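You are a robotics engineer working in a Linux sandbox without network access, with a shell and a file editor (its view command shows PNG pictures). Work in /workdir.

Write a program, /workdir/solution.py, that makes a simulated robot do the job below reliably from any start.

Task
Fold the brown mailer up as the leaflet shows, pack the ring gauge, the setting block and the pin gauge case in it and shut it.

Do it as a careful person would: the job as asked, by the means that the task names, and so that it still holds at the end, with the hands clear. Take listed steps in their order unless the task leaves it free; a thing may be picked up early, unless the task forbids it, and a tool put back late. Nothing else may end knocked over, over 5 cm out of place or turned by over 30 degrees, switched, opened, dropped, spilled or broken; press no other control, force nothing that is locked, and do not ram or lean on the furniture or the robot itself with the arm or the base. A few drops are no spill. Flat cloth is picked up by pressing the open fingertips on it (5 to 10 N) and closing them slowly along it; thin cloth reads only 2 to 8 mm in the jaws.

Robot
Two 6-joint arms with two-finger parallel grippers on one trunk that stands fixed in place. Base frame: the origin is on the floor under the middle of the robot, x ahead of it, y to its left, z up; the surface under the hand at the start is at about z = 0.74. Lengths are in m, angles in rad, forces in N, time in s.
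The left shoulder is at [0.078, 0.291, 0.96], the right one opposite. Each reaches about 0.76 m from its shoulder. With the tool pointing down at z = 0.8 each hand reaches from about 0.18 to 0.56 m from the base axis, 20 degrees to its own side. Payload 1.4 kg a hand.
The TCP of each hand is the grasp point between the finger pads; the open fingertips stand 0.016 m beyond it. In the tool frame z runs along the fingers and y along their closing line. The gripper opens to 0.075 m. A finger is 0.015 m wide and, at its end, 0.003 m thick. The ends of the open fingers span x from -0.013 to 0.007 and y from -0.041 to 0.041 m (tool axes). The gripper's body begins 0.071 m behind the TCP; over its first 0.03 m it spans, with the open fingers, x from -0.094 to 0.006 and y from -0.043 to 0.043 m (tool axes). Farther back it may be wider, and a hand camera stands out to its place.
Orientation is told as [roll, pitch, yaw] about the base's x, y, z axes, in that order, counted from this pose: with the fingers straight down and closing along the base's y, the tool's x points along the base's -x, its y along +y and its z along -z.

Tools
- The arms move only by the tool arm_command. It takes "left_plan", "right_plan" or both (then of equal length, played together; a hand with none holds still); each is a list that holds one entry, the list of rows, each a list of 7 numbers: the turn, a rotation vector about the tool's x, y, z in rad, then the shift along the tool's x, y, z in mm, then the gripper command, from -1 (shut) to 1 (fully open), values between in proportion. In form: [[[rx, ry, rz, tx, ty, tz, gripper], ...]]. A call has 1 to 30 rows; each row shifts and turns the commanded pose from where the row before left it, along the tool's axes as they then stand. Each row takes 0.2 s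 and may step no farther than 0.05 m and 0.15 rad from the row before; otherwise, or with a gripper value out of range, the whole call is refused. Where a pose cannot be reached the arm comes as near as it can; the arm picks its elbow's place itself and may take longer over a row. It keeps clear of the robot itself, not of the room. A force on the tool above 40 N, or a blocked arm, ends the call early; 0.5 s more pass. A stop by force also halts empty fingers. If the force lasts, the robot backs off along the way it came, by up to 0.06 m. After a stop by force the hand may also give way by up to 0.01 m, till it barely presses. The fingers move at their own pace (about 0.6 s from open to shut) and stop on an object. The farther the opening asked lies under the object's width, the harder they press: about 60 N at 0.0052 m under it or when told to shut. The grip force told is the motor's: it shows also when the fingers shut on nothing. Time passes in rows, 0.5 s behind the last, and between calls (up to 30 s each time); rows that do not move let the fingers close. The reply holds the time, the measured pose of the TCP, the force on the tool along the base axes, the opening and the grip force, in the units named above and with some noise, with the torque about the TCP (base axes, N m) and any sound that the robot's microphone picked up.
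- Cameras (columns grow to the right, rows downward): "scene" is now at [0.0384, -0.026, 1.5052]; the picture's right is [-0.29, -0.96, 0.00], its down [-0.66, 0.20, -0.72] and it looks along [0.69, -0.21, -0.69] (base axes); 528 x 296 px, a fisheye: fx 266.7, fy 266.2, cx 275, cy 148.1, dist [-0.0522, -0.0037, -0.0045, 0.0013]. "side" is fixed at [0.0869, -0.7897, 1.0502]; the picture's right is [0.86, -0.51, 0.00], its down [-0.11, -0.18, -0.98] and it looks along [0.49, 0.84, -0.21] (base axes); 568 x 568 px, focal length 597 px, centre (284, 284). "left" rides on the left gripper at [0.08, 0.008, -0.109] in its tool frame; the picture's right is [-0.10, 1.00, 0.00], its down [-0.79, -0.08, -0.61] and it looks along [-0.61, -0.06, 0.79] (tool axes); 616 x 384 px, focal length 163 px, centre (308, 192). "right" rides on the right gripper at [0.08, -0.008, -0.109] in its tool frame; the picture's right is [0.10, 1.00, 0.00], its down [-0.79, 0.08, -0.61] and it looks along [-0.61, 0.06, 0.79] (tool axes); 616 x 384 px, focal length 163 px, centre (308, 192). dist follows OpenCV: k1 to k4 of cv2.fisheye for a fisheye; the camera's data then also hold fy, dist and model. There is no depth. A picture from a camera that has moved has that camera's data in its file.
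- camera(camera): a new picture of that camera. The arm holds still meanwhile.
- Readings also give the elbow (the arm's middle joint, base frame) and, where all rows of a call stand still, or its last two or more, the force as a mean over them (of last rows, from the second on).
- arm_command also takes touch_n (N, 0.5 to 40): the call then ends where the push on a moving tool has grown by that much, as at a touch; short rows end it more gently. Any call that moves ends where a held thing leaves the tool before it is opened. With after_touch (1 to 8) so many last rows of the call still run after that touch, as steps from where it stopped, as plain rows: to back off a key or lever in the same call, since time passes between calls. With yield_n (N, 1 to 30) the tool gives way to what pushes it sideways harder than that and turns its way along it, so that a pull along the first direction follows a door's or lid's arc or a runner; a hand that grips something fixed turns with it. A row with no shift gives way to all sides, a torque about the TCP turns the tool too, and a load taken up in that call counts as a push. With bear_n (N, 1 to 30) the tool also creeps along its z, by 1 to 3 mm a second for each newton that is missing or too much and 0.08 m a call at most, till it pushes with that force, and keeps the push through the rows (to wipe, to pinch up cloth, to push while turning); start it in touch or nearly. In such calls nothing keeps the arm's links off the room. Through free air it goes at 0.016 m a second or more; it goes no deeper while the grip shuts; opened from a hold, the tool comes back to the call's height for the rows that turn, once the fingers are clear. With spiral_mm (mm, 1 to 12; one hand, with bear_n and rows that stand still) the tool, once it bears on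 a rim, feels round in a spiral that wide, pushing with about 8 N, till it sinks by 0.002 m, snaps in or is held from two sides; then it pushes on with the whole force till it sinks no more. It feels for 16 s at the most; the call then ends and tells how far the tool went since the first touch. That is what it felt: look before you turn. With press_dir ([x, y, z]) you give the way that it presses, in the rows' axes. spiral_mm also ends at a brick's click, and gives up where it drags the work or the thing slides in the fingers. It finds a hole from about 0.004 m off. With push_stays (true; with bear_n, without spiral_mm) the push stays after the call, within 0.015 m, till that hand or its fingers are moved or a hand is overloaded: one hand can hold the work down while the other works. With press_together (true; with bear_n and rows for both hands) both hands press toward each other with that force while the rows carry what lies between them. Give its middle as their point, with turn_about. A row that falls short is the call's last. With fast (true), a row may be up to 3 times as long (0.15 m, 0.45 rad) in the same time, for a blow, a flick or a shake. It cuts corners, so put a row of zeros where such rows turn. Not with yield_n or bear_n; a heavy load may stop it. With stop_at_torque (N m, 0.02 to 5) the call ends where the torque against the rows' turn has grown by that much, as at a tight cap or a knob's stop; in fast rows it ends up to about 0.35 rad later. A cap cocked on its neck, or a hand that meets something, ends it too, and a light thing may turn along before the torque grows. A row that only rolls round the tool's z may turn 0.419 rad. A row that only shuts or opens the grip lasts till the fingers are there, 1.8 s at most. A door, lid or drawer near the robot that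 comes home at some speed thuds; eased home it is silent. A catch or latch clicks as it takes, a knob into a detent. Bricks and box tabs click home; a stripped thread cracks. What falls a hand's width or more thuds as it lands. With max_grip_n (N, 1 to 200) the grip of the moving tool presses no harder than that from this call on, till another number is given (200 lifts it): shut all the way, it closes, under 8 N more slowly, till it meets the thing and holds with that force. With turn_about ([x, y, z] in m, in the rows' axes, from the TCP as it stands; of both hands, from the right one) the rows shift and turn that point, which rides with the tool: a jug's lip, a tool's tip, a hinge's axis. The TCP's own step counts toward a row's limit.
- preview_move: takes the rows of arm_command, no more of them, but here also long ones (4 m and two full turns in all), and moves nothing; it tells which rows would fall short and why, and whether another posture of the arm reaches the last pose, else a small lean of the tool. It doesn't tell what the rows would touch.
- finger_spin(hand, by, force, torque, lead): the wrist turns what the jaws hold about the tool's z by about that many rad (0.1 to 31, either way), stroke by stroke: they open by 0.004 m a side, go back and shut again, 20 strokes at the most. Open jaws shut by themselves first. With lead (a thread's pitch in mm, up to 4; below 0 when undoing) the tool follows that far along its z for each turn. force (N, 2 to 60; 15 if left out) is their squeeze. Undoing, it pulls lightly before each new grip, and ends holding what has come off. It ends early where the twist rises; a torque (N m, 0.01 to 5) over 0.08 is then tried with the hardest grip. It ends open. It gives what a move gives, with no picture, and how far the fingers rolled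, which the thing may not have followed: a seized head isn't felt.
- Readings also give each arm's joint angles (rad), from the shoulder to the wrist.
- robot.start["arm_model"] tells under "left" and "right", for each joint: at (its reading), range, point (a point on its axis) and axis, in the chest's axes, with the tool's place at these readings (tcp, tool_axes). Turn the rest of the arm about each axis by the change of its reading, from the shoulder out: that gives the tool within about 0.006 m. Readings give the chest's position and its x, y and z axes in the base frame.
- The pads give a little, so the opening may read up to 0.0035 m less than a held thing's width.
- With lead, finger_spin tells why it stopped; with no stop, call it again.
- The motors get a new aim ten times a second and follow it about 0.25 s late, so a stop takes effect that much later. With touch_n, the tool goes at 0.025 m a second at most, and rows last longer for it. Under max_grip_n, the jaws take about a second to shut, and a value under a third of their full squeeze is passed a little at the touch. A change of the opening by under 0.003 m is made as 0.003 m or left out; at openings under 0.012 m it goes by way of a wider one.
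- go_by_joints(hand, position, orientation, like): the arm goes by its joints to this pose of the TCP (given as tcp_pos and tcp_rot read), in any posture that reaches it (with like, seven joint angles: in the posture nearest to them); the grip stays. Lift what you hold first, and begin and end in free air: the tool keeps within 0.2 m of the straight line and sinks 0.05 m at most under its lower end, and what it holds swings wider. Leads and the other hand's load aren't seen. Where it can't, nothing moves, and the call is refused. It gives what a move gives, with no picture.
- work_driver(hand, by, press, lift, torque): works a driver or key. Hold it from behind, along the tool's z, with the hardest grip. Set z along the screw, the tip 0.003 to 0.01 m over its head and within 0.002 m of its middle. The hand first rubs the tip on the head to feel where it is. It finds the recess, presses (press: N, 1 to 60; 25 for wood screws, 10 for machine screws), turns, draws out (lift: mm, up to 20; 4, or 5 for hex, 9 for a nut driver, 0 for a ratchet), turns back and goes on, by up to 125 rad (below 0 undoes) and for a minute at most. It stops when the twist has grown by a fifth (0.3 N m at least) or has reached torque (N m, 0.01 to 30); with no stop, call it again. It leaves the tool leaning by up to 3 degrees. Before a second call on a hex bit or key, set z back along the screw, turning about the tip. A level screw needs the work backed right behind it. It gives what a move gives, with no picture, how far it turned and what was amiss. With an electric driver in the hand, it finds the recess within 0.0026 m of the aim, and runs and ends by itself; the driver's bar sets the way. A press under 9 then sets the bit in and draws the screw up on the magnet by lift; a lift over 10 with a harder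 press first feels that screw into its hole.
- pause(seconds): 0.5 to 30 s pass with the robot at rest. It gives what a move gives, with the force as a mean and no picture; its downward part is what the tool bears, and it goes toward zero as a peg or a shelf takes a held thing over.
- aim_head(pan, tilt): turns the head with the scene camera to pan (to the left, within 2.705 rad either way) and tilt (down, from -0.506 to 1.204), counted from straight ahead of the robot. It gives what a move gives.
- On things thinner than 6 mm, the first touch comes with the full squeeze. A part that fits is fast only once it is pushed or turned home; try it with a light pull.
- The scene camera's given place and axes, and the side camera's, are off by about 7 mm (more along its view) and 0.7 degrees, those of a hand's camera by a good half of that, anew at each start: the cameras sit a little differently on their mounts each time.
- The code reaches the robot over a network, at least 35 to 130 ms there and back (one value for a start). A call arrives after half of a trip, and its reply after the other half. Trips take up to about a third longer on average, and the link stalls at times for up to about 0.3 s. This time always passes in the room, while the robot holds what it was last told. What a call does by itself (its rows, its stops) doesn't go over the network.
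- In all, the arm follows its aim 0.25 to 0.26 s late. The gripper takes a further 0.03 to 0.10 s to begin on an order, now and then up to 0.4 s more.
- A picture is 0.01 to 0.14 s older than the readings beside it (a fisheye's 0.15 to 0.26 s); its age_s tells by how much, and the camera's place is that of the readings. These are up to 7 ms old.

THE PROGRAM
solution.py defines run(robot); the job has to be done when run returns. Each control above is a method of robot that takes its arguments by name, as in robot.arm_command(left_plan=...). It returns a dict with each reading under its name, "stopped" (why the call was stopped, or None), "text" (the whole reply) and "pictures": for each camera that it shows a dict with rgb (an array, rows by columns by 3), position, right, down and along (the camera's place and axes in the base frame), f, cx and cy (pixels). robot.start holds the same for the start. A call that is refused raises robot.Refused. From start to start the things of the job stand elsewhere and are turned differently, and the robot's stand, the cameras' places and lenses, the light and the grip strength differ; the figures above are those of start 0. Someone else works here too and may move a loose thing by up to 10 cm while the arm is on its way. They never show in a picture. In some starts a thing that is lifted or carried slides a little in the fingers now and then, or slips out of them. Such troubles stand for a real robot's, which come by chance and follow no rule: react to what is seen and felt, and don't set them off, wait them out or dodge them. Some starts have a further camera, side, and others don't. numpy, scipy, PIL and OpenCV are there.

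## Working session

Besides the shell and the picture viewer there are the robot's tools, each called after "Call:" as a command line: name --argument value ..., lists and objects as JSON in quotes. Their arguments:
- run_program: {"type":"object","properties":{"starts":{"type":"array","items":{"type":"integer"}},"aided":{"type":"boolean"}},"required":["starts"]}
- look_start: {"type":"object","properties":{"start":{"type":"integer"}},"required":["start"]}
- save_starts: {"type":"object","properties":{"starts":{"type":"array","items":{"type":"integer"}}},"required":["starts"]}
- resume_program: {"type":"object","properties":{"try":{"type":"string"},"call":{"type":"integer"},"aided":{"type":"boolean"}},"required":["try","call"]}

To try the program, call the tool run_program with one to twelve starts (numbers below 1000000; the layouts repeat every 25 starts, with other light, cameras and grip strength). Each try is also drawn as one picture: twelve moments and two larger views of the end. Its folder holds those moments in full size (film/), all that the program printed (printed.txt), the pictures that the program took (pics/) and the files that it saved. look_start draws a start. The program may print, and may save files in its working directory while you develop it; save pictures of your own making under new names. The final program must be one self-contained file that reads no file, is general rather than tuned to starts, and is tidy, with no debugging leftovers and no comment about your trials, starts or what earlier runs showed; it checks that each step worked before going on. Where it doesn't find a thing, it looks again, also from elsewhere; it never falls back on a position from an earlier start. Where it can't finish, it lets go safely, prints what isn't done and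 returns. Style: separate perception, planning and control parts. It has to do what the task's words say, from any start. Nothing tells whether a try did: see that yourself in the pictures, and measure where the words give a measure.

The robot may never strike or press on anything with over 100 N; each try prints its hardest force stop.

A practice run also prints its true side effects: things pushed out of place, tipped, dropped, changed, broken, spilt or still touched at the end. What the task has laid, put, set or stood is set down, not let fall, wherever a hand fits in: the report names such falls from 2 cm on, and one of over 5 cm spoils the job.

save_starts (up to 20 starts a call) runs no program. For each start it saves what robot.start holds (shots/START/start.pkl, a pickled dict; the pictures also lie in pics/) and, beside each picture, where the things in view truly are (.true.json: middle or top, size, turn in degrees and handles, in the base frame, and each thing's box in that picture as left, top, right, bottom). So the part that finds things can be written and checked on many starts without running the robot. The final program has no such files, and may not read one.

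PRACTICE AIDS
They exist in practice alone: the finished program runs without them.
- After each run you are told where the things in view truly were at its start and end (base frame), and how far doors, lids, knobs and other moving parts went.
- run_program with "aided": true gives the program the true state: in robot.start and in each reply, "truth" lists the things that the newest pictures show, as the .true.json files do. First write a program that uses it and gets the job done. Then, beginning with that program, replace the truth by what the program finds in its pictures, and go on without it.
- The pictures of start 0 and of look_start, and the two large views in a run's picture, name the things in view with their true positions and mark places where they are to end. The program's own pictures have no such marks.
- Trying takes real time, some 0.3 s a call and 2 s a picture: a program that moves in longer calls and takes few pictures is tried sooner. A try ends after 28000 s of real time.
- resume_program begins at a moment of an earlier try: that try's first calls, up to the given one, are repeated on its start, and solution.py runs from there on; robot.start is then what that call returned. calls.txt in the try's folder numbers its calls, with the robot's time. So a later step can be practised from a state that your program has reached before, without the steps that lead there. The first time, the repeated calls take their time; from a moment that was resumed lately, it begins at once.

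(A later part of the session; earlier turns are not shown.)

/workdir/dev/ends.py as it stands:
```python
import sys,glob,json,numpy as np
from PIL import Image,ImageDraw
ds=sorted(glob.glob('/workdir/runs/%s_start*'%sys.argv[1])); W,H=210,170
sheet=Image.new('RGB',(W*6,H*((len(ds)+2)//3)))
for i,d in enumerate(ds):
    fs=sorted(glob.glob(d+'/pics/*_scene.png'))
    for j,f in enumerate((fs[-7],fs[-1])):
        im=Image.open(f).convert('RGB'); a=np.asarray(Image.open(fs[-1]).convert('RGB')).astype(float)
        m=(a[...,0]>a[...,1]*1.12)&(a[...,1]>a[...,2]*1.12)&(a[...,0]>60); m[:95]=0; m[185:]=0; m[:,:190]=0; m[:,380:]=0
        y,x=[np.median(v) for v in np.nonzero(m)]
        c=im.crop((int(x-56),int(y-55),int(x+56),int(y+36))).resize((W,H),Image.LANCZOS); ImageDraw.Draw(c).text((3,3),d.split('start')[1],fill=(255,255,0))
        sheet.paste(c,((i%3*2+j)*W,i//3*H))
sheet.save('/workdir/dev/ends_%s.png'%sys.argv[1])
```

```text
truly, at the start (base frame, m): brown mailer middle [0.328, -0.159, 0.741], turned -73.0 degrees; ring gauge middle [0.256, 0.138, 0.748], turned -80.0 degrees; brown mailer inside top [0.331, -0.158, 0.743], turned -73.0 degrees; setting block middle [0.552, 0.188, 0.748], turned -123.0 degrees; pin gauge case middle [0.271, -0.491, 0.748], turned 21.0 degrees; brown mailer left wall top middle [0.276, 0.014, 0.741], turned to 0.0 degrees (shut 90.0, open 0.0); brown mailer left outer wall middle [0.288, -0.025, 0.741], turned to -0.0 degrees (shut 90.0, open 0.0); brown mailer left inner wall middle [0.265, 0.051, 0.741], turned to 0.0 degrees (shut 90.0, open 0.0); brown mailer right outer wall middle [0.367, -0.293, 0.741], turned to 0.0 degrees (shut 90.0, open 0.0); brown mailer left front ear middle [0.199, -0.064, 0.741], turned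 to -0.0 degrees (shut 90.0, open 0.0); brown mailer right front ear middle [0.271, -0.309, 0.741], turned to -0.0 degrees (shut 90.0, open 0.0); brown mailer front wall middle [0.234, -0.187, 0.741], turned to 0.0 degrees (shut 90.0, open 0.0); brown mailer right wall top middle [0.379, -0.331, 0.741], turned to 0.0 degrees (shut 90.0, open 0.0); brown mailer left back ear middle [0.384, -0.009, 0.741], turned to 0.0 degrees (shut 90.0, open 0.0); brown mailer right back ear middle [0.457, -0.254, 0.741], turned to 0.0 degrees (shut 90.0, open 0.0); brown mailer back wall middle [0.422, -0.131, 0.741], turned to 0.0 degrees (shut 90.0, open 0.0)
truly, at the end (base frame, m): brown mailer middle [0.381, -0.072, 0.741], turned -92.0 degrees; ring gauge middle [0.38, -0.023, 0.751], turned -66.0 degrees; brown mailer inside top [0.385, -0.072, 0.743], turned -92.0 degrees; setting block middle [0.375, -0.075, 0.751], turned 180.0 degrees; brown mailer right wall top middle [0.376, -0.172, 0.814], turned to 92.2 degrees (shut 90.0, open 0.0); brown mailer left wall top middle [0.385, 0.029, 0.814], turned to 92.7 degrees (shut 90.0, open 0.0); brown mailer right outer wall middle [0.376, -0.175, 0.778], turned to 89.6 degrees (shut 90.0, open 0.0); brown mailer left outer wall middle [0.385, 0.032, 0.778], turned to 89.6 degrees (shut 90.0, open 0.0); brown mailer left front ear middle [0.351, 0.03, 0.777], turned to 89.6 degrees (shut 90.0, open 0.0); brown mailer left inner wall middle [0.385, 0.025, 0.778], turned to 86.7 degrees (shut 90.0, open 0.0); brown mailer left lid wing middle [0.386, 0.021, 0.785], turned to 89.2 degrees (shut 90.0, open 0.0); brown mailer left back ear middle [0.418, 0.027, 0.776], turned to 89.6 degrees (shut 90.0, open 0.0); brown mailer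 right lid wing middle [0.378, -0.16, 0.785], turned to 98.3 degrees (shut 90.0, open 0.0); brown mailer lid middle [0.381, -0.072, 0.812], turned to 91.5 degrees (shut 90.0, open 0.0); brown mailer tuck flap middle [0.322, -0.069, 0.777], turned to 88.1 degrees (shut 90.0, open 0.0); brown mailer front wall middle [0.319, -0.069, 0.778], turned to 89.4 degrees (shut 90.0, open 0.0)
truly, parts that move: brown mailer left wall top turns from 90 (shut) to 0 (open) degrees: 0 at the start, -0.9 to 94.6 on the way, 92.7 at the end; brown mailer left outer wall turns from 90 (shut) to 0 (open) degrees: -0 at the start, -0.9 to 90.3 on the way, 89.6 at the end; brown mailer left inner wall turns from 90 (shut) to 0 (open) degrees: 0 at the start, 0 to 107.1 on the way, 86.7 at the end; brown mailer right outer wall turns from 90 (shut) to 0 (open) degrees: 0 at the start, -3.8 to 90.3 on the way, 89.6 at the end; brown mailer left front ear turns from 90 (shut) to 0 (open) degrees: -0 at the start, -16.7 to 172 on the way, 89.6 at the end; brown mailer right front ear turns from 90 (shut) to 0 (open) degrees: -0 at the start, -16.7 to 172 on the way, 89.5 at the end; brown mailer front wall turns from 90 (shut) to 0 (open) degrees: 0 at the start, 0 to 143.9 on the way, 89.4 at the end; brown mailer right wall top turns from 90 (shut) to 0 (open) degrees: 0 at the start, -1 to 99.8 on the way, 92.2 at the end
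The mailer is folded, packed and shut.

start 131: the program ran to its end; ended at 1058 s after 490 calls; force stops 0; side effects: none; picture: runs/133_start131/film.png
truly, at the start (base frame, m): brown mailer middle [0.417, 0.023, 0.741], turned -103.0 degrees; ring gauge middle [0.493, 0.34, 0.748], turned 89.0 degrees; brown mailer inside top [0.421, 0.022, 0.743], turned -103.0 degrees; setting block middle [0.592, 0.166, 0.748], turned -156.0 degrees; pin gauge case middle [0.382, -0.516, 0.748], turned 33.0 degrees; brown mailer left front ear middle [0.352, 0.169, 0.741], turned to -0.0 degrees (shut 90.0, open 0.0); brown mailer left outer wall middle [0.449, 0.159, 0.741], turned to 0.0 degrees (shut 90.0, open 0.0); brown mailer left wall top middle [0.459, 0.198, 0.741], turned to 0.0 degrees (shut 90.0, open 0.0); brown mailer left inner wall middle [0.468, 0.236, 0.741], turned to 0.0 degrees (shut 90.0, open 0.0); brown mailer front wall middle [0.322, 0.045, 0.741], turned to 0.0 degrees (shut 90.0, open 0.0); brown mailer right front ear middle [0.293, -0.079, 0.741], turned to 0.0 degrees (shut 90.0, open 0.0); brown mailer left back ear middle [0.541, 0.125, 0.741], turned to -0.0 degrees (shut 90.0, open 0.0); brown mailer right outer wall middle [0.385, -0.113, 0.742], turned to 0.0 degrees (shut 90.0, open 0.0); brown mailer right wall top middle [0.375, -0.152, 0.742], turned to 0.0 degrees (shut 90.0, open 0.0); brown mailer right inner wall middle [0.366, -0.19, 0.742], turned to 0.0 degrees (shut 90.0, open 0.0); brown mailer back wall middle [0.513, 0.0, 0.742], turned to 0.0 degrees (shut 90.0, open 0.0)
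truly, at the end (base frame, m): brown mailer middle [0.395, 0.003, 0.741], turned -87.0 degrees; ring gauge middle [0.386, 0.049, 0.751], turned 108.0 degrees; brown mailer inside top [0.399, 0.003, 0.743], turned -87.0 degrees; setting block middle [0.389, 0.001, 0.751], turned -177.0 degrees; pin gauge case middle [0.395, -0.048, 0.751], turned 5.0 degrees; brown mailer right wall top middle [0.4, -0.097, 0.814], turned to 91.7 degrees (shut 90.0, open 0.0); brown mailer left wall top middle [0.39, 0.103, 0.814], turned to 92.0 degrees (shut 90.0, open 0.0); brown mailer right outer wall middle [0.4, -0.1, 0.778], turned to 89.6 degrees (shut 90.0, open 0.0); brown mailer left outer wall middle [0.389, 0.106, 0.778], turned to 89.6 degrees (shut 90.0, open 0.0); brown mailer right front ear middle [0.366, -0.099, 0.777], turned to 89.6 degrees (shut 90.0, open 0.0); brown mailer right inner wall middle [0.399, -0.093, 0.778], turned to 87.7 degrees (shut 90.0, open 0.0); brown mailer left front ear middle [0.355, 0.101, 0.777], turned to 89.6 degrees (shut 90.0, open 0.0); brown mailer left inner wall middle [0.39, 0.099, 0.778], turned to 87.4 degrees (shut 90.0, open 0.0); brown mailer left lid wing middle [0.392, 0.095, 0.785], turned to 89.3 degrees (shut 90.0, open 0.0); brown mailer right back ear middle [0.433, -0.095, 0.776], turned to 89.6 degrees (shut 90.0, open 0.0); brown mailer left back ear middle [0.423, 0.105, 0.776], turned to 89.6 degrees (shut 90.0, open 0.0)
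truly, parts that move: brown mailer left front ear turns from 90 (shut) to 0 (open) degrees: -0 at the start, -17.6 to 172 on the way, 89.6 at the end; brown mailer left outer wall turns from 90 (shut) to 0 (open) degrees: 0 at the start, -0.4 to 90.4 on the way, 89.6 at the end; brown mailer left wall top turns from 90 (shut) to 0 (open) degrees: 0 at the start, -0.7 to 94.9 on the way, 92 at the end; brown mailer left inner wall turns from 90 (shut) to 0 (open) degrees: 0 at the start, 0 to 122.8 on the way, 87.4 at the end; brown mailer front wall turns from 90 (shut) to 0 (open) degrees: 0 at the start, 0 to 144.2 on the way, 89.5 at the end; brown mailer right front ear turns from 90 (shut) to 0 (open) degrees: 0 at the start, -17.6 to 172 on the way, 89.6 at the end; brown mailer left back ear turns from 90 (shut) to 0 (open) degrees: -0 at the start, -27.1 to 172 on the way, 89.6 at the end; brown mailer right outer wall turns from 90 (shut) to 0 (open) degrees: 0 at the start, -6.5 to 90.3 on the way, 89.6 at the end
The mailer is folded, packed and shut.

start 132: the program ran to its end; ended at 1027 s after 478 calls; force stops 0; side effects: none; picture: runs/133_start132/film.png
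truly, at the start (base frame, m): brown mailer middle [0.375, -0.025, 0.741], turned -79.0 degrees; ring gauge middle [0.448, 0.342, 0.748], turned -44.0 degrees; brown mailer inside top [0.379, -0.024, 0.743], turned -79.0 degrees; setting block middle [0.659, 0.226, 0.748], turned 126.0 degrees; pin gauge case middle [0.626, -0.335, 0.748], turned -178.0 degrees; brown mailer right front ear middle [0.304, -0.169, 0.741], turned to -0.0 degrees (shut 90.0, open 0.0); brown mailer front wall middle [0.279, -0.043, 0.741], turned to 0.0 degrees (shut 90.0, open 0.0); brown mailer right outer wall middle [0.402, -0.162, 0.741], turned to -0.0 degrees (shut 90.0, open 0.0); brown mailer left wall top middle [0.341, 0.152, 0.741], turned to 0.0 degrees (shut 90.0, open 0.0); brown mailer left outer wall middle [0.348, 0.113, 0.741], turned to 0.0 degrees (shut 90.0, open 0.0); brown mailer left inner wall middle [0.333, 0.19, 0.741], turned to 0.0 degrees (shut 90.0, open 0.0); brown mailer left front ear middle [0.256, 0.082, 0.741], turned to -0.0 degrees (shut 90.0, open 0.0); brown mailer right wall top middle [0.409, -0.201, 0.741], turned to 0.0 degrees (shut 90.0, open 0.0); brown mailer right inner wall middle [0.417, -0.24, 0.741], turned to 0.0 degrees (shut 90.0, open 0.0); brown mailer left back ear middle [0.445, 0.119, 0.741], turned to 0.0 degrees (shut 90.0, open 0.0); brown mailer right back ear middle [0.494, -0.132, 0.741], turned to 0.0 degrees (shut 90.0, open 0.0)
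truly, at the end (base frame, m): brown mailer middle [0.395, 0.0, 0.741], turned -86.0 degrees; ring gauge middle [0.39, 0.045, 0.751], turned -39.0 degrees; brown mailer inside top [0.399, 0.0, 0.743], turned -86.0 degrees; setting block middle [0.387, -0.003, 0.751], turned -175.0 degrees; pin gauge case middle [0.389, -0.051, 0.751], turned -174.0 degrees; brown mailer right wall top middle [0.402, -0.1, 0.815], turned to 89.7 degrees (shut 90.0, open 0.0); brown mailer left wall top middle [0.387, 0.099, 0.814], turned to 91.5 degrees (shut 90.0, open 0.0); brown mailer right outer wall middle [0.403, -0.104, 0.778], turned to 89.6 degrees (shut 90.0, open 0.0); brown mailer left outer wall middle [0.387, 0.103, 0.778], turned to 89.6 degrees (shut 90.0, open 0.0); brown mailer right front ear middle [0.368, -0.103, 0.777], turned to 89.5 degrees (shut 90.0, open 0.0); brown mailer right inner wall middle [0.402, -0.097, 0.779], turned to 89.8 degrees (shut 90.0, open 0.0); brown mailer left front ear middle [0.353, 0.097, 0.777], turned to 89.6 degrees (shut 90.0, open 0.0); brown mailer left inner wall middle [0.387, 0.096, 0.778], turned to 87.9 degrees (shut 90.0, open 0.0); brown mailer left lid wing middle [0.389, 0.092, 0.785], turned to 89.2 degrees (shut 90.0, open 0.0); brown mailer right back ear middle [0.436, -0.098, 0.776], turned to 89.6 degrees (shut 90.0, open 0.0); brown mailer left back ear middle [0.42, 0.102, 0.776], turned to 89.6 degrees (shut 90.0, open 0.0)
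truly, parts that move: brown mailer right front ear turns from 90 (shut) to 0 (open) degrees: -0 at the start, -19.6 to 172 on the way, 89.5 at the end; brown mailer front wall turns from 90 (shut) to 0 (open) degrees: 0 at the start, 0 to 145 on the way, 89.4 at the end; brown mailer right outer wall turns from 90 (shut) to 0 (open) degrees: -0 at the start, -5.3 to 90.4 on the way, 89.6 at the end; brown mailer left wall top turns from 90 (shut) to 0 (open) degrees: 0 at the start, -0.7 to 94.9 on the way, 91.5 at the end; brown mailer left outer wall turns from 90 (shut) to 0 (open) degrees: 0 at the start, -0.1 to 90.4 on the way, 89.6 at the end; brown mailer left inner wall turns from 90 (shut) to 0 (open) degrees: 0 at the start, 0 to 123.1 on the way, 87.9 at the end; brown mailer left front ear turns from 90 (shut) to 0 (open) degrees: -0 at the start, -19.6 to 172 on the way, 89.6 at the end; brown mailer right wall top turns from 90 (shut) to 0 (open) degrees: 0 at the start, -1 to 93.2 on the way, 89.7 at the end
The mailer is folded, packed and shut.

start 133: the program ran to its end; ended at 1045 s after 497 calls; force stops 0; side effects: none; picture: runs/133_start133/film.png
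truly, at the start (base frame, m): brown mailer middle [0.291, 0.031, 0.741], turned -111.0 degrees; ring gauge middle [0.487, 0.234, 0.748], turned -138.0 degrees; brown mailer inside top [0.295, 0.029, 0.743], turned -111.0 degrees; setting block middle [0.495, 0.388, 0.748], turned 28.0 degrees; pin gauge case middle [0.47, -0.29, 0.748], turned 159.0 degrees; brown mailer left wall top middle [0.356, 0.199, 0.741], turned to 0.0 degrees (shut 90.0, open 0.0); brown mailer left inner wall middle [0.37, 0.235, 0.741], turned to 0.0 degrees (shut 90.0, open 0.0); brown mailer left outer wall middle [0.341, 0.161, 0.741], turned to 0.0 degrees (shut 90.0, open 0.0); brown mailer left front ear middle [0.247, 0.184, 0.741], turned to -0.0 degrees (shut 90.0, open 0.0); brown mailer right outer wall middle [0.241, -0.1, 0.741], turned to -0.0 degrees (shut 90.0, open 0.0); brown mailer left back ear middle [0.427, 0.115, 0.741], turned to 0.0 degrees (shut 90.0, open 0.0); brown mailer right wall top middle [0.227, -0.137, 0.741], turned to 0.0 degrees (shut 90.0, open 0.0); brown mailer right back ear middle [0.336, -0.123, 0.741], turned to 0.0 degrees (shut 90.0, open 0.0); brown mailer right inner wall middle [0.213, -0.174, 0.741], turned to 0.0 degrees (shut 90.0, open 0.0); brown mailer right front ear middle [0.155, -0.054, 0.741], turned to -0.0 degrees (shut 90.0, open 0.0); brown mailer back wall middle [0.383, -0.005, 0.741], turned to -0.0 degrees (shut 90.0, open 0.0)
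truly, at the end (base frame, m): brown mailer middle [0.401, 0.0, 0.741], turned -86.0 degrees; ring gauge middle [0.392, 0.044, 0.751], turned -129.0 degrees; brown mailer inside top [0.405, 0.0, 0.743], turned -86.0 degrees; setting block middle [0.402, -0.007, 0.751], turned 5.0 degrees; pin gauge case middle [0.398, -0.053, 0.751], turned -174.0 degrees; brown mailer right wall top middle [0.408, -0.1, 0.814], turned to 91.4 degrees (shut 90.0, open 0.0); brown mailer left wall top middle [0.394, 0.1, 0.814], turned to 91.3 degrees (shut 90.0, open 0.0); brown mailer right outer wall middle [0.408, -0.103, 0.778], turned to 89.6 degrees (shut 90.0, open 0.0); brown mailer left outer wall middle [0.393, 0.103, 0.778], turned to 89.6 degrees (shut 90.0, open 0.0); brown mailer right inner wall middle [0.407, -0.096, 0.778], turned to 88.0 degrees (shut 90.0, open 0.0); brown mailer left inner wall middle [0.394, 0.096, 0.778], turned to 88.1 degrees (shut 90.0, open 0.0); brown mailer right back ear middle [0.441, -0.098, 0.776], turned to 89.6 degrees (shut 90.0, open 0.0); brown mailer left lid wing middle [0.396, 0.092, 0.785], turned to 89.2 degrees (shut 90.0, open 0.0); brown mailer left front ear middle [0.36, 0.097, 0.777], turned to 89.6 degrees (shut 90.0, open 0.0); brown mailer right lid wing middle [0.408, -0.088, 0.785], turned to 98.3 degrees (shut 90.0, open 0.0); brown mailer left back ear middle [0.427, 0.102, 0.776], turned to 89.6 degrees (shut 90.0, open 0.0)
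truly, parts that move: brown mailer left wall top turns from 90 (shut) to 0 (open) degrees: 0 at the start, -0.8 to 94.5 on the way, 91.3 at the end; brown mailer left inner wall turns from 90 (shut) to 0 (open) degrees: 0 at the start, -0.1 to 124.4 on the way, 88.1 at the end; brown mailer left outer wall turns from 90 (shut) to 0 (open) degrees: 0 at the start, 0 to 90.4 on the way, 89.6 at the end; brown mailer left front ear turns from 90 (shut) to 0 (open) degrees: -0 at the start, -17 to 172 on the way, 89.6 at the end; brown mailer right outer wall turns from 90 (shut) to 0 (open) degrees: -0 at the start, -6.5 to 90.3 on the way, 89.6 at the end; brown mailer left back ear turns from 90 (shut) to 0 (open) degrees: 0 at the start, -26.8 to 172 on the way, 89.6 at the end; brown mailer right wall top turns from 90 (shut) to 0 (open) degrees: 0 at the start, -0.9 to 99.6 on the way, 91.4 at the end; brown mailer right back ear turns from 90 (shut) to 0 (open) degrees: 0 at the start, -26.8 to 172 on the way, 89.6 at the end
The mailer is folded, packed and shut.

start 134: the program ran to its end; ended at 1040 s after 502 calls; force stops 0; side effects: none; picture: runs/133_start134/film.png
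truly, at the start (base frame, m): brown mailer middle [0.318, 0.057, 0.741], turned -96.0 degrees; ring gauge middle [0.341, 0.346, 0.748], turned -25.0 degrees; brown mailer inside top [0.322, 0.057, 0.743], turned -96.0 degrees; setting block middle [0.521, 0.23, 0.748], turned -82.0 degrees; pin gauge case middle [0.502, -0.295, 0.748], turned 153.0 degrees; brown mailer left outer wall middle [0.332, 0.196, 0.741], turned to 0.0 degrees (shut 90.0, open 0.0); brown mailer right outer wall middle [0.304, -0.082, 0.741], turned to -0.0 degrees (shut 90.0, open 0.0); brown mailer left wall top middle [0.336, 0.236, 0.741], turned to 0.0 degrees (shut 90.0, open 0.0); brown mailer right wall top middle [0.3, -0.122, 0.741], turned to 0.0 degrees (shut 90.0, open 0.0); brown mailer left inner wall middle [0.34, 0.275, 0.741], turned to 0.0 degrees (shut 90.0, open 0.0); brown mailer right back ear middle [0.401, -0.08, 0.741], turned to 0.0 degrees (shut 90.0, open 0.0); brown mailer right inner wall middle [0.296, -0.161, 0.741], turned to 0.0 degrees (shut 90.0, open 0.0); brown mailer left back ear middle [0.427, 0.174, 0.741], turned to 0.0 degrees (shut 90.0, open 0.0); brown mailer left front ear middle [0.234, 0.194, 0.741], turned to -0.0 degrees (shut 90.0, open 0.0); brown mailer right front ear middle [0.209, -0.06, 0.741], turned to -0.0 degrees (shut 90.0, open 0.0); brown mailer back wall middle [0.415, 0.047, 0.741], turned to -0.0 degrees (shut 90.0, open 0.0)
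truly, at the end (base frame, m): brown mailer middle [0.384, 0.004, 0.741], turned -92.0 degrees; ring gauge middle [0.389, 0.053, 0.751], turned -66.0 degrees; setting block middle [0.383, 0.001, 0.751], turned -1.0 degrees; pin gauge case middle [0.374, -0.047, 0.751], turned -180.0 degrees; brown mailer left wall top middle [0.387, 0.104, 0.814], turned to 91.7 degrees (shut 90.0, open 0.0); brown mailer right wall top middle [0.381, -0.096, 0.814], turned to 90.4 degrees (shut 90.0, open 0.0); brown mailer left outer wall middle [0.387, 0.108, 0.778], turned to 89.6 degrees (shut 90.0, open 0.0); brown mailer right outer wall middle [0.381, -0.099, 0.778], turned to 89.6 degrees (shut 90.0, open 0.0); brown mailer left front ear middle [0.353, 0.105, 0.777], turned to 89.6 degrees (shut 90.0, open 0.0); brown mailer left inner wall middle [0.387, 0.1, 0.778], turned to 87.8 degrees (shut 90.0, open 0.0); brown mailer left lid wing middle [0.389, 0.096, 0.785], turned to 89.2 degrees (shut 90.0, open 0.0); brown mailer right front ear middle [0.347, -0.095, 0.777], turned to 89.6 degrees (shut 90.0, open 0.0); brown mailer left back ear middle [0.42, 0.103, 0.776], turned to 89.6 degrees (shut 90.0, open 0.0); brown mailer right inner wall middle [0.381, -0.092, 0.778], turned to 89.0 degrees (shut 90.0, open 0.0); brown mailer right lid wing middle [0.383, -0.084, 0.785], turned to 98.1 degrees (shut 90.0, open 0.0); brown mailer lid middle [0.385, 0.004, 0.812], turned to 91.5 degrees (shut 90.0, open 0.0)
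truly, parts that move: brown mailer left outer wall turns from 90 (shut) to 0 (open) degrees: 0 at the start, 0 to 90.4 on the way, 89.6 at the end; brown mailer right outer wall turns from 90 (shut) to 0 (open) degrees: -0 at the start, -5 to 90.4 on the way, 89.6 at the end; brown mailer left wall top turns from 90 (shut) to 0 (open) degrees: 0 at the start, -0.8 to 94.4 on the way, 91.7 at the end; brown mailer right wall top turns from 90 (shut) to 0 (open) degrees: 0 at the start, -0.9 to 93.1 on the way, 90.4 at the end; brown mailer left inner wall turns from 90 (shut) to 0 (open) degrees: 0 at the start, -0.1 to 127.9 on the way, 87.8 at the end; brown mailer right back ear turns from 90 (shut) to 0 (open) degrees: 0 at the start, -28.8 to 172 on the way, 89.5 at the end; brown mailer right inner wall turns from 90 (shut) to 0 (open) degrees: 0 at the start, 0 to 125.4 on the way, 89 at the end; brown mailer left back ear turns from 90 (shut) to 0 (open) degrees: 0 at the start, -28.8 to 172 on the way, 89.6 at the end
The mailer is folded, packed and shut.

start 135: the program ran to its end; ended at 1075 s after 513 calls; force stops 0; side effects: none; picture: runs/133_start135/film.png
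truly, at the start (base frame, m): brown mailer middle [0.293, 0.014, 0.741], turned -104.0 degrees; ring gauge middle [0.479, 0.149, 0.748], turned -7.0 degrees; brown mailer inside top [0.297, 0.013, 0.743], turned -104.0 degrees; setting block middle [0.461, 0.264, 0.748], turned -179.0 degrees; pin gauge case middle [0.285, -0.409, 0.748], turned 144.0 degrees; brown mailer left wall top middle [0.335, 0.188, 0.741], turned to 0.0 degrees (shut 90.0, open 0.0); brown mailer left inner wall middle [0.344, 0.227, 0.741], turned to 0.0 degrees (shut 90.0, open 0.0); brown mailer left outer wall middle [0.326, 0.15, 0.741], turned to 0.0 degrees (shut 90.0, open 0.0); brown mailer left back ear middle [0.417, 0.115, 0.741], turned to 0.0 degrees (shut 90.0, open 0.0); brown mailer left front ear middle [0.229, 0.16, 0.741], turned to -0.0 degrees (shut 90.0, open 0.0); brown mailer right outer wall middle [0.26, -0.123, 0.741], turned to -0.0 degrees (shut 90.0, open 0.0); brown mailer right wall top middle [0.251, -0.161, 0.741], turned to 0.0 degrees (shut 90.0, open 0.0); brown mailer right front ear middle [0.169, -0.088, 0.741], turned to -0.0 degrees (shut 90.0, open 0.0); brown mailer left lid wing middle [0.51, 0.084, 0.741], turned to 0.0 degrees (shut 90.0, open 0.0); brown mailer back wall middle [0.389, -0.009, 0.741], turned to -0.0 degrees (shut 90.0, open 0.0); brown mailer right inner wall middle [0.242, -0.2, 0.741], turned to 0.0 degrees (shut 90.0, open 0.0)
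truly, at the end (base frame, m): brown mailer middle [0.368, 0.003, 0.741], turned -93.0 degrees; ring gauge middle [0.367, 0.052, 0.751], turned -7.0 degrees; brown mailer inside top [0.372, 0.003, 0.743], turned -93.0 degrees; pin gauge case middle [0.365, -0.046, 0.751], turned 177.0 degrees; brown mailer left wall top middle [0.373, 0.103, 0.814], turned to 92.5 degrees (shut 90.0, open 0.0); brown mailer right wall top middle [0.364, -0.097, 0.814], turned to 91.8 degrees (shut 90.0, open 0.0); brown mailer left outer wall middle [0.373, 0.107, 0.778], turned to 89.6 degrees (shut 90.0, open 0.0); brown mailer left inner wall middle [0.373, 0.1, 0.778], turned to 86.9 degrees (shut 90.0, open 0.0); brown mailer left lid wing middle [0.374, 0.096, 0.785], turned to 89.2 degrees (shut 90.0, open 0.0); brown mailer left front ear middle [0.339, 0.105, 0.777], turned to 89.6 degrees (shut 90.0, open 0.0); brown mailer right outer wall middle [0.364, -0.1, 0.778], turned to 89.6 degrees (shut 90.0, open 0.0); brown mailer left back ear middle [0.406, 0.102, 0.776], turned to 89.6 degrees (shut 90.0, open 0.0); brown mailer right front ear middle [0.33, -0.095, 0.777], turned to 89.6 degrees (shut 90.0, open 0.0); brown mailer right inner wall middle [0.364, -0.093, 0.778], turned to 87.6 degrees (shut 90.0, open 0.0); brown mailer right lid wing middle [0.366, -0.085, 0.785], turned to 98.2 degrees (shut 90.0, open 0.0); brown mailer lid middle [0.369, 0.003, 0.812], turned to 91.5 degrees (shut 90.0, open 0.0)
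truly, parts that move: brown mailer left wall top turns from 90 (shut) to 0 (open) degrees: 0 at the start, -0.7 to 94.9 on the way, 92.5 at the end; brown mailer left inner wall turns from 90 (shut) to 0 (open) degrees: 0 at the start, 0 to 122.9 on the way, 86.9 at the end; brown mailer left outer wall turns from 90 (shut) to 0 (open) degrees: 0 at the start, 0 to 90.4 on the way, 89.6 at the end; brown mailer left back ear turns from 90 (shut) to 0 (open) degrees: 0 at the start, -27.4 to 172 on the way, 89.6 at the end; brown mailer left front ear turns from 90 (shut) to 0 (open) degrees: -0 at the start, -17.4 to 172 on the way, 89.6 at the end; brown mailer right outer wall turns from 90 (shut) to 0 (open) degrees: -0 at the start, -4.5 to 90.3 on the way, 89.6 at the end; brown mailer right wall top turns from 90 (shut) to 0 (open) degrees: 0 at the start, -0.9 to 93.9 on the way, 91.8 at the end; brown mailer right front ear turns from 90 (shut) to 0 (open) degrees: -0 at the start, -17.4 to 172 on the way, 89.6 at the end
The mailer is folded, packed and shut.

start 136: the program ran to its end; ended at 1092 s after 520 calls; force stops 0; side effects: none; picture: runs/133_start136/film.png
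truly, at the start (base frame, m): brown mailer middle [0.269, -0.123, 0.741], turned -81.0 degrees; ring gauge middle [0.284, 0.201, 0.748], turned 103.0 degrees; brown mailer inside top [0.273, -0.123, 0.743], turned -81.0 degrees; setting block middle [0.534, 0.247, 0.748], turned 56.0 degrees; pin gauge case middle [0.467, -0.393, 0.748], turned 156.0 degrees; brown mailer left back ear middle [0.344, 0.019, 0.741], turned to 0.0 degrees (shut 90.0, open 0.0); brown mailer left wall top middle [0.24, 0.054, 0.741], turned to 0.0 degrees (shut 90.0, open 0.0); brown mailer left inner wall middle [0.234, 0.093, 0.741], turned to 0.0 degrees (shut 90.0, open 0.0); brown mailer left outer wall middle [0.246, 0.015, 0.741], turned to 0.0 degrees (shut 90.0, open 0.0); brown mailer left lid wing middle [0.442, 0.026, 0.741], turned to 0.0 degrees (shut 90.0, open 0.0); brown mailer right back ear middle [0.386, -0.233, 0.741], turned to 0.0 degrees (shut 90.0, open 0.0); brown mailer right outer wall middle [0.292, -0.261, 0.741], turned to -0.0 degrees (shut 90.0, open 0.0); brown mailer right wall top middle [0.299, -0.301, 0.741], turned to 0.0 degrees (shut 90.0, open 0.0); brown mailer back wall middle [0.366, -0.107, 0.741], turned to -0.0 degrees (shut 90.0, open 0.0); brown mailer left front ear middle [0.153, -0.013, 0.741], turned to -0.0 degrees (shut 90.0, open 0.0); brown mailer right inner wall middle [0.305, -0.339, 0.741], turned to 0.0 degrees (shut 90.0, open 0.0)
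truly, at the end (base frame, m): brown mailer middle [0.386, -0.02, 0.741], turned -89.0 degrees; ring gauge middle [0.381, 0.028, 0.751], turned 15.0 degrees; brown mailer inside top [0.39, -0.02, 0.743], turned -89.0 degrees; setting block middle [0.384, -0.023, 0.751], turned 0.0 degrees; brown mailer left wall top middle [0.383, 0.08, 0.814], turned to 92.6 degrees (shut 90.0, open 0.0); brown mailer right wall top middle [0.389, -0.121, 0.814], turned to 92.0 degrees (shut 90.0, open 0.0); brown mailer right outer wall middle [0.389, -0.124, 0.778], turned to 89.6 degrees (shut 90.0, open 0.0); brown mailer left outer wall middle [0.383, 0.083, 0.778], turned to 89.6 degrees (shut 90.0, open 0.0); brown mailer left inner wall middle [0.384, 0.076, 0.778], turned to 86.8 degrees (shut 90.0, open 0.0); brown mailer left lid wing middle [0.385, 0.072, 0.785], turned to 89.3 degrees (shut 90.0, open 0.0); brown mailer left front ear middle [0.349, 0.079, 0.777], turned to 89.6 degrees (shut 90.0, open 0.0); brown mailer left back ear middle [0.417, 0.08, 0.776], turned to 89.6 degrees (shut 90.0, open 0.0); brown mailer right lid wing middle [0.39, -0.108, 0.785], turned to 98.3 degrees (shut 90.0, open 0.0); brown mailer lid middle [0.387, -0.02, 0.812], turned to 91.5 degrees (shut 90.0, open 0.0); brown mailer tuck flap middle [0.327, -0.022, 0.777], turned to 88.1 degrees (shut 90.0, open 0.0); brown mailer front wall middle [0.324, -0.022, 0.778], turned to 89.4 degrees (shut 90.0, open 0.0)
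truly, parts that move: brown mailer left back ear turns from 90 (shut) to 0 (open) degrees: 0 at the start, -27.8 to 172 on the way, 89.6 at the end; brown mailer left wall top turns from 90 (shut) to 0 (open) degrees: 0 at the start, -0.7 to 94.9 on the way, 92.6 at the end; brown mailer left inner wall turns from 90 (shut) to 0 (open) degrees: 0 at the start, -0.1 to 111.2 on the way, 86.8 at the end; brown mailer left outer wall turns from 90 (shut) to 0 (open) degrees: 0 at the start, 0 to 90.3 on the way, 89.6 at the end; brown mailer left lid wing turns from 90 (shut) to 0 (open) degrees: 0 at the start, -37.7 to 172 on the way, 89.3 at the end; brown mailer right back ear turns from 90 (shut) to 0 (open) degrees: 0 at the start, -27.8 to 172 on the way, 89.5 at the end; brown mailer right outer wall turns from 90 (shut) to 0 (open) degrees: -0 at the start, -5.8 to 90.3 on the way, 89.6 at the end; brown mailer right wall top turns from 90 (shut) to 0 (open) degrees: 0 at the start, -0.9 to 99.8 on the way, 92 at the end
The mailer is folded, packed and shut.
```

```bash
cd /workdir && cmp solution.py dev/final_132.py && echo same && python3 dev/ends.py 133; ls -la dev/ends_133.png; wc -l solution.py; grep -n -E "open\(|pickle|truth|imwrite|\.save\(" solution.py | head
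```

```text
same
-rw-r--r-- 1 agent agent 786922 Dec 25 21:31 dev/ends_133.png
2151 solution.py
```

View /workdir/dev/ends_133.png

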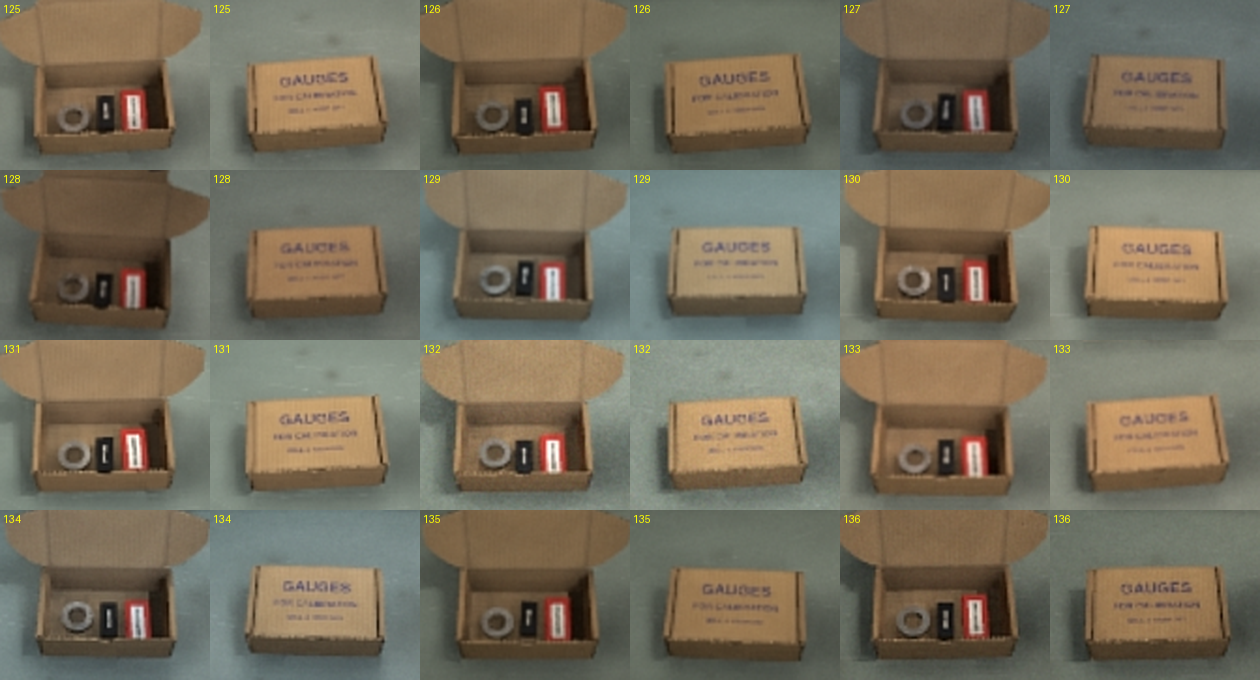

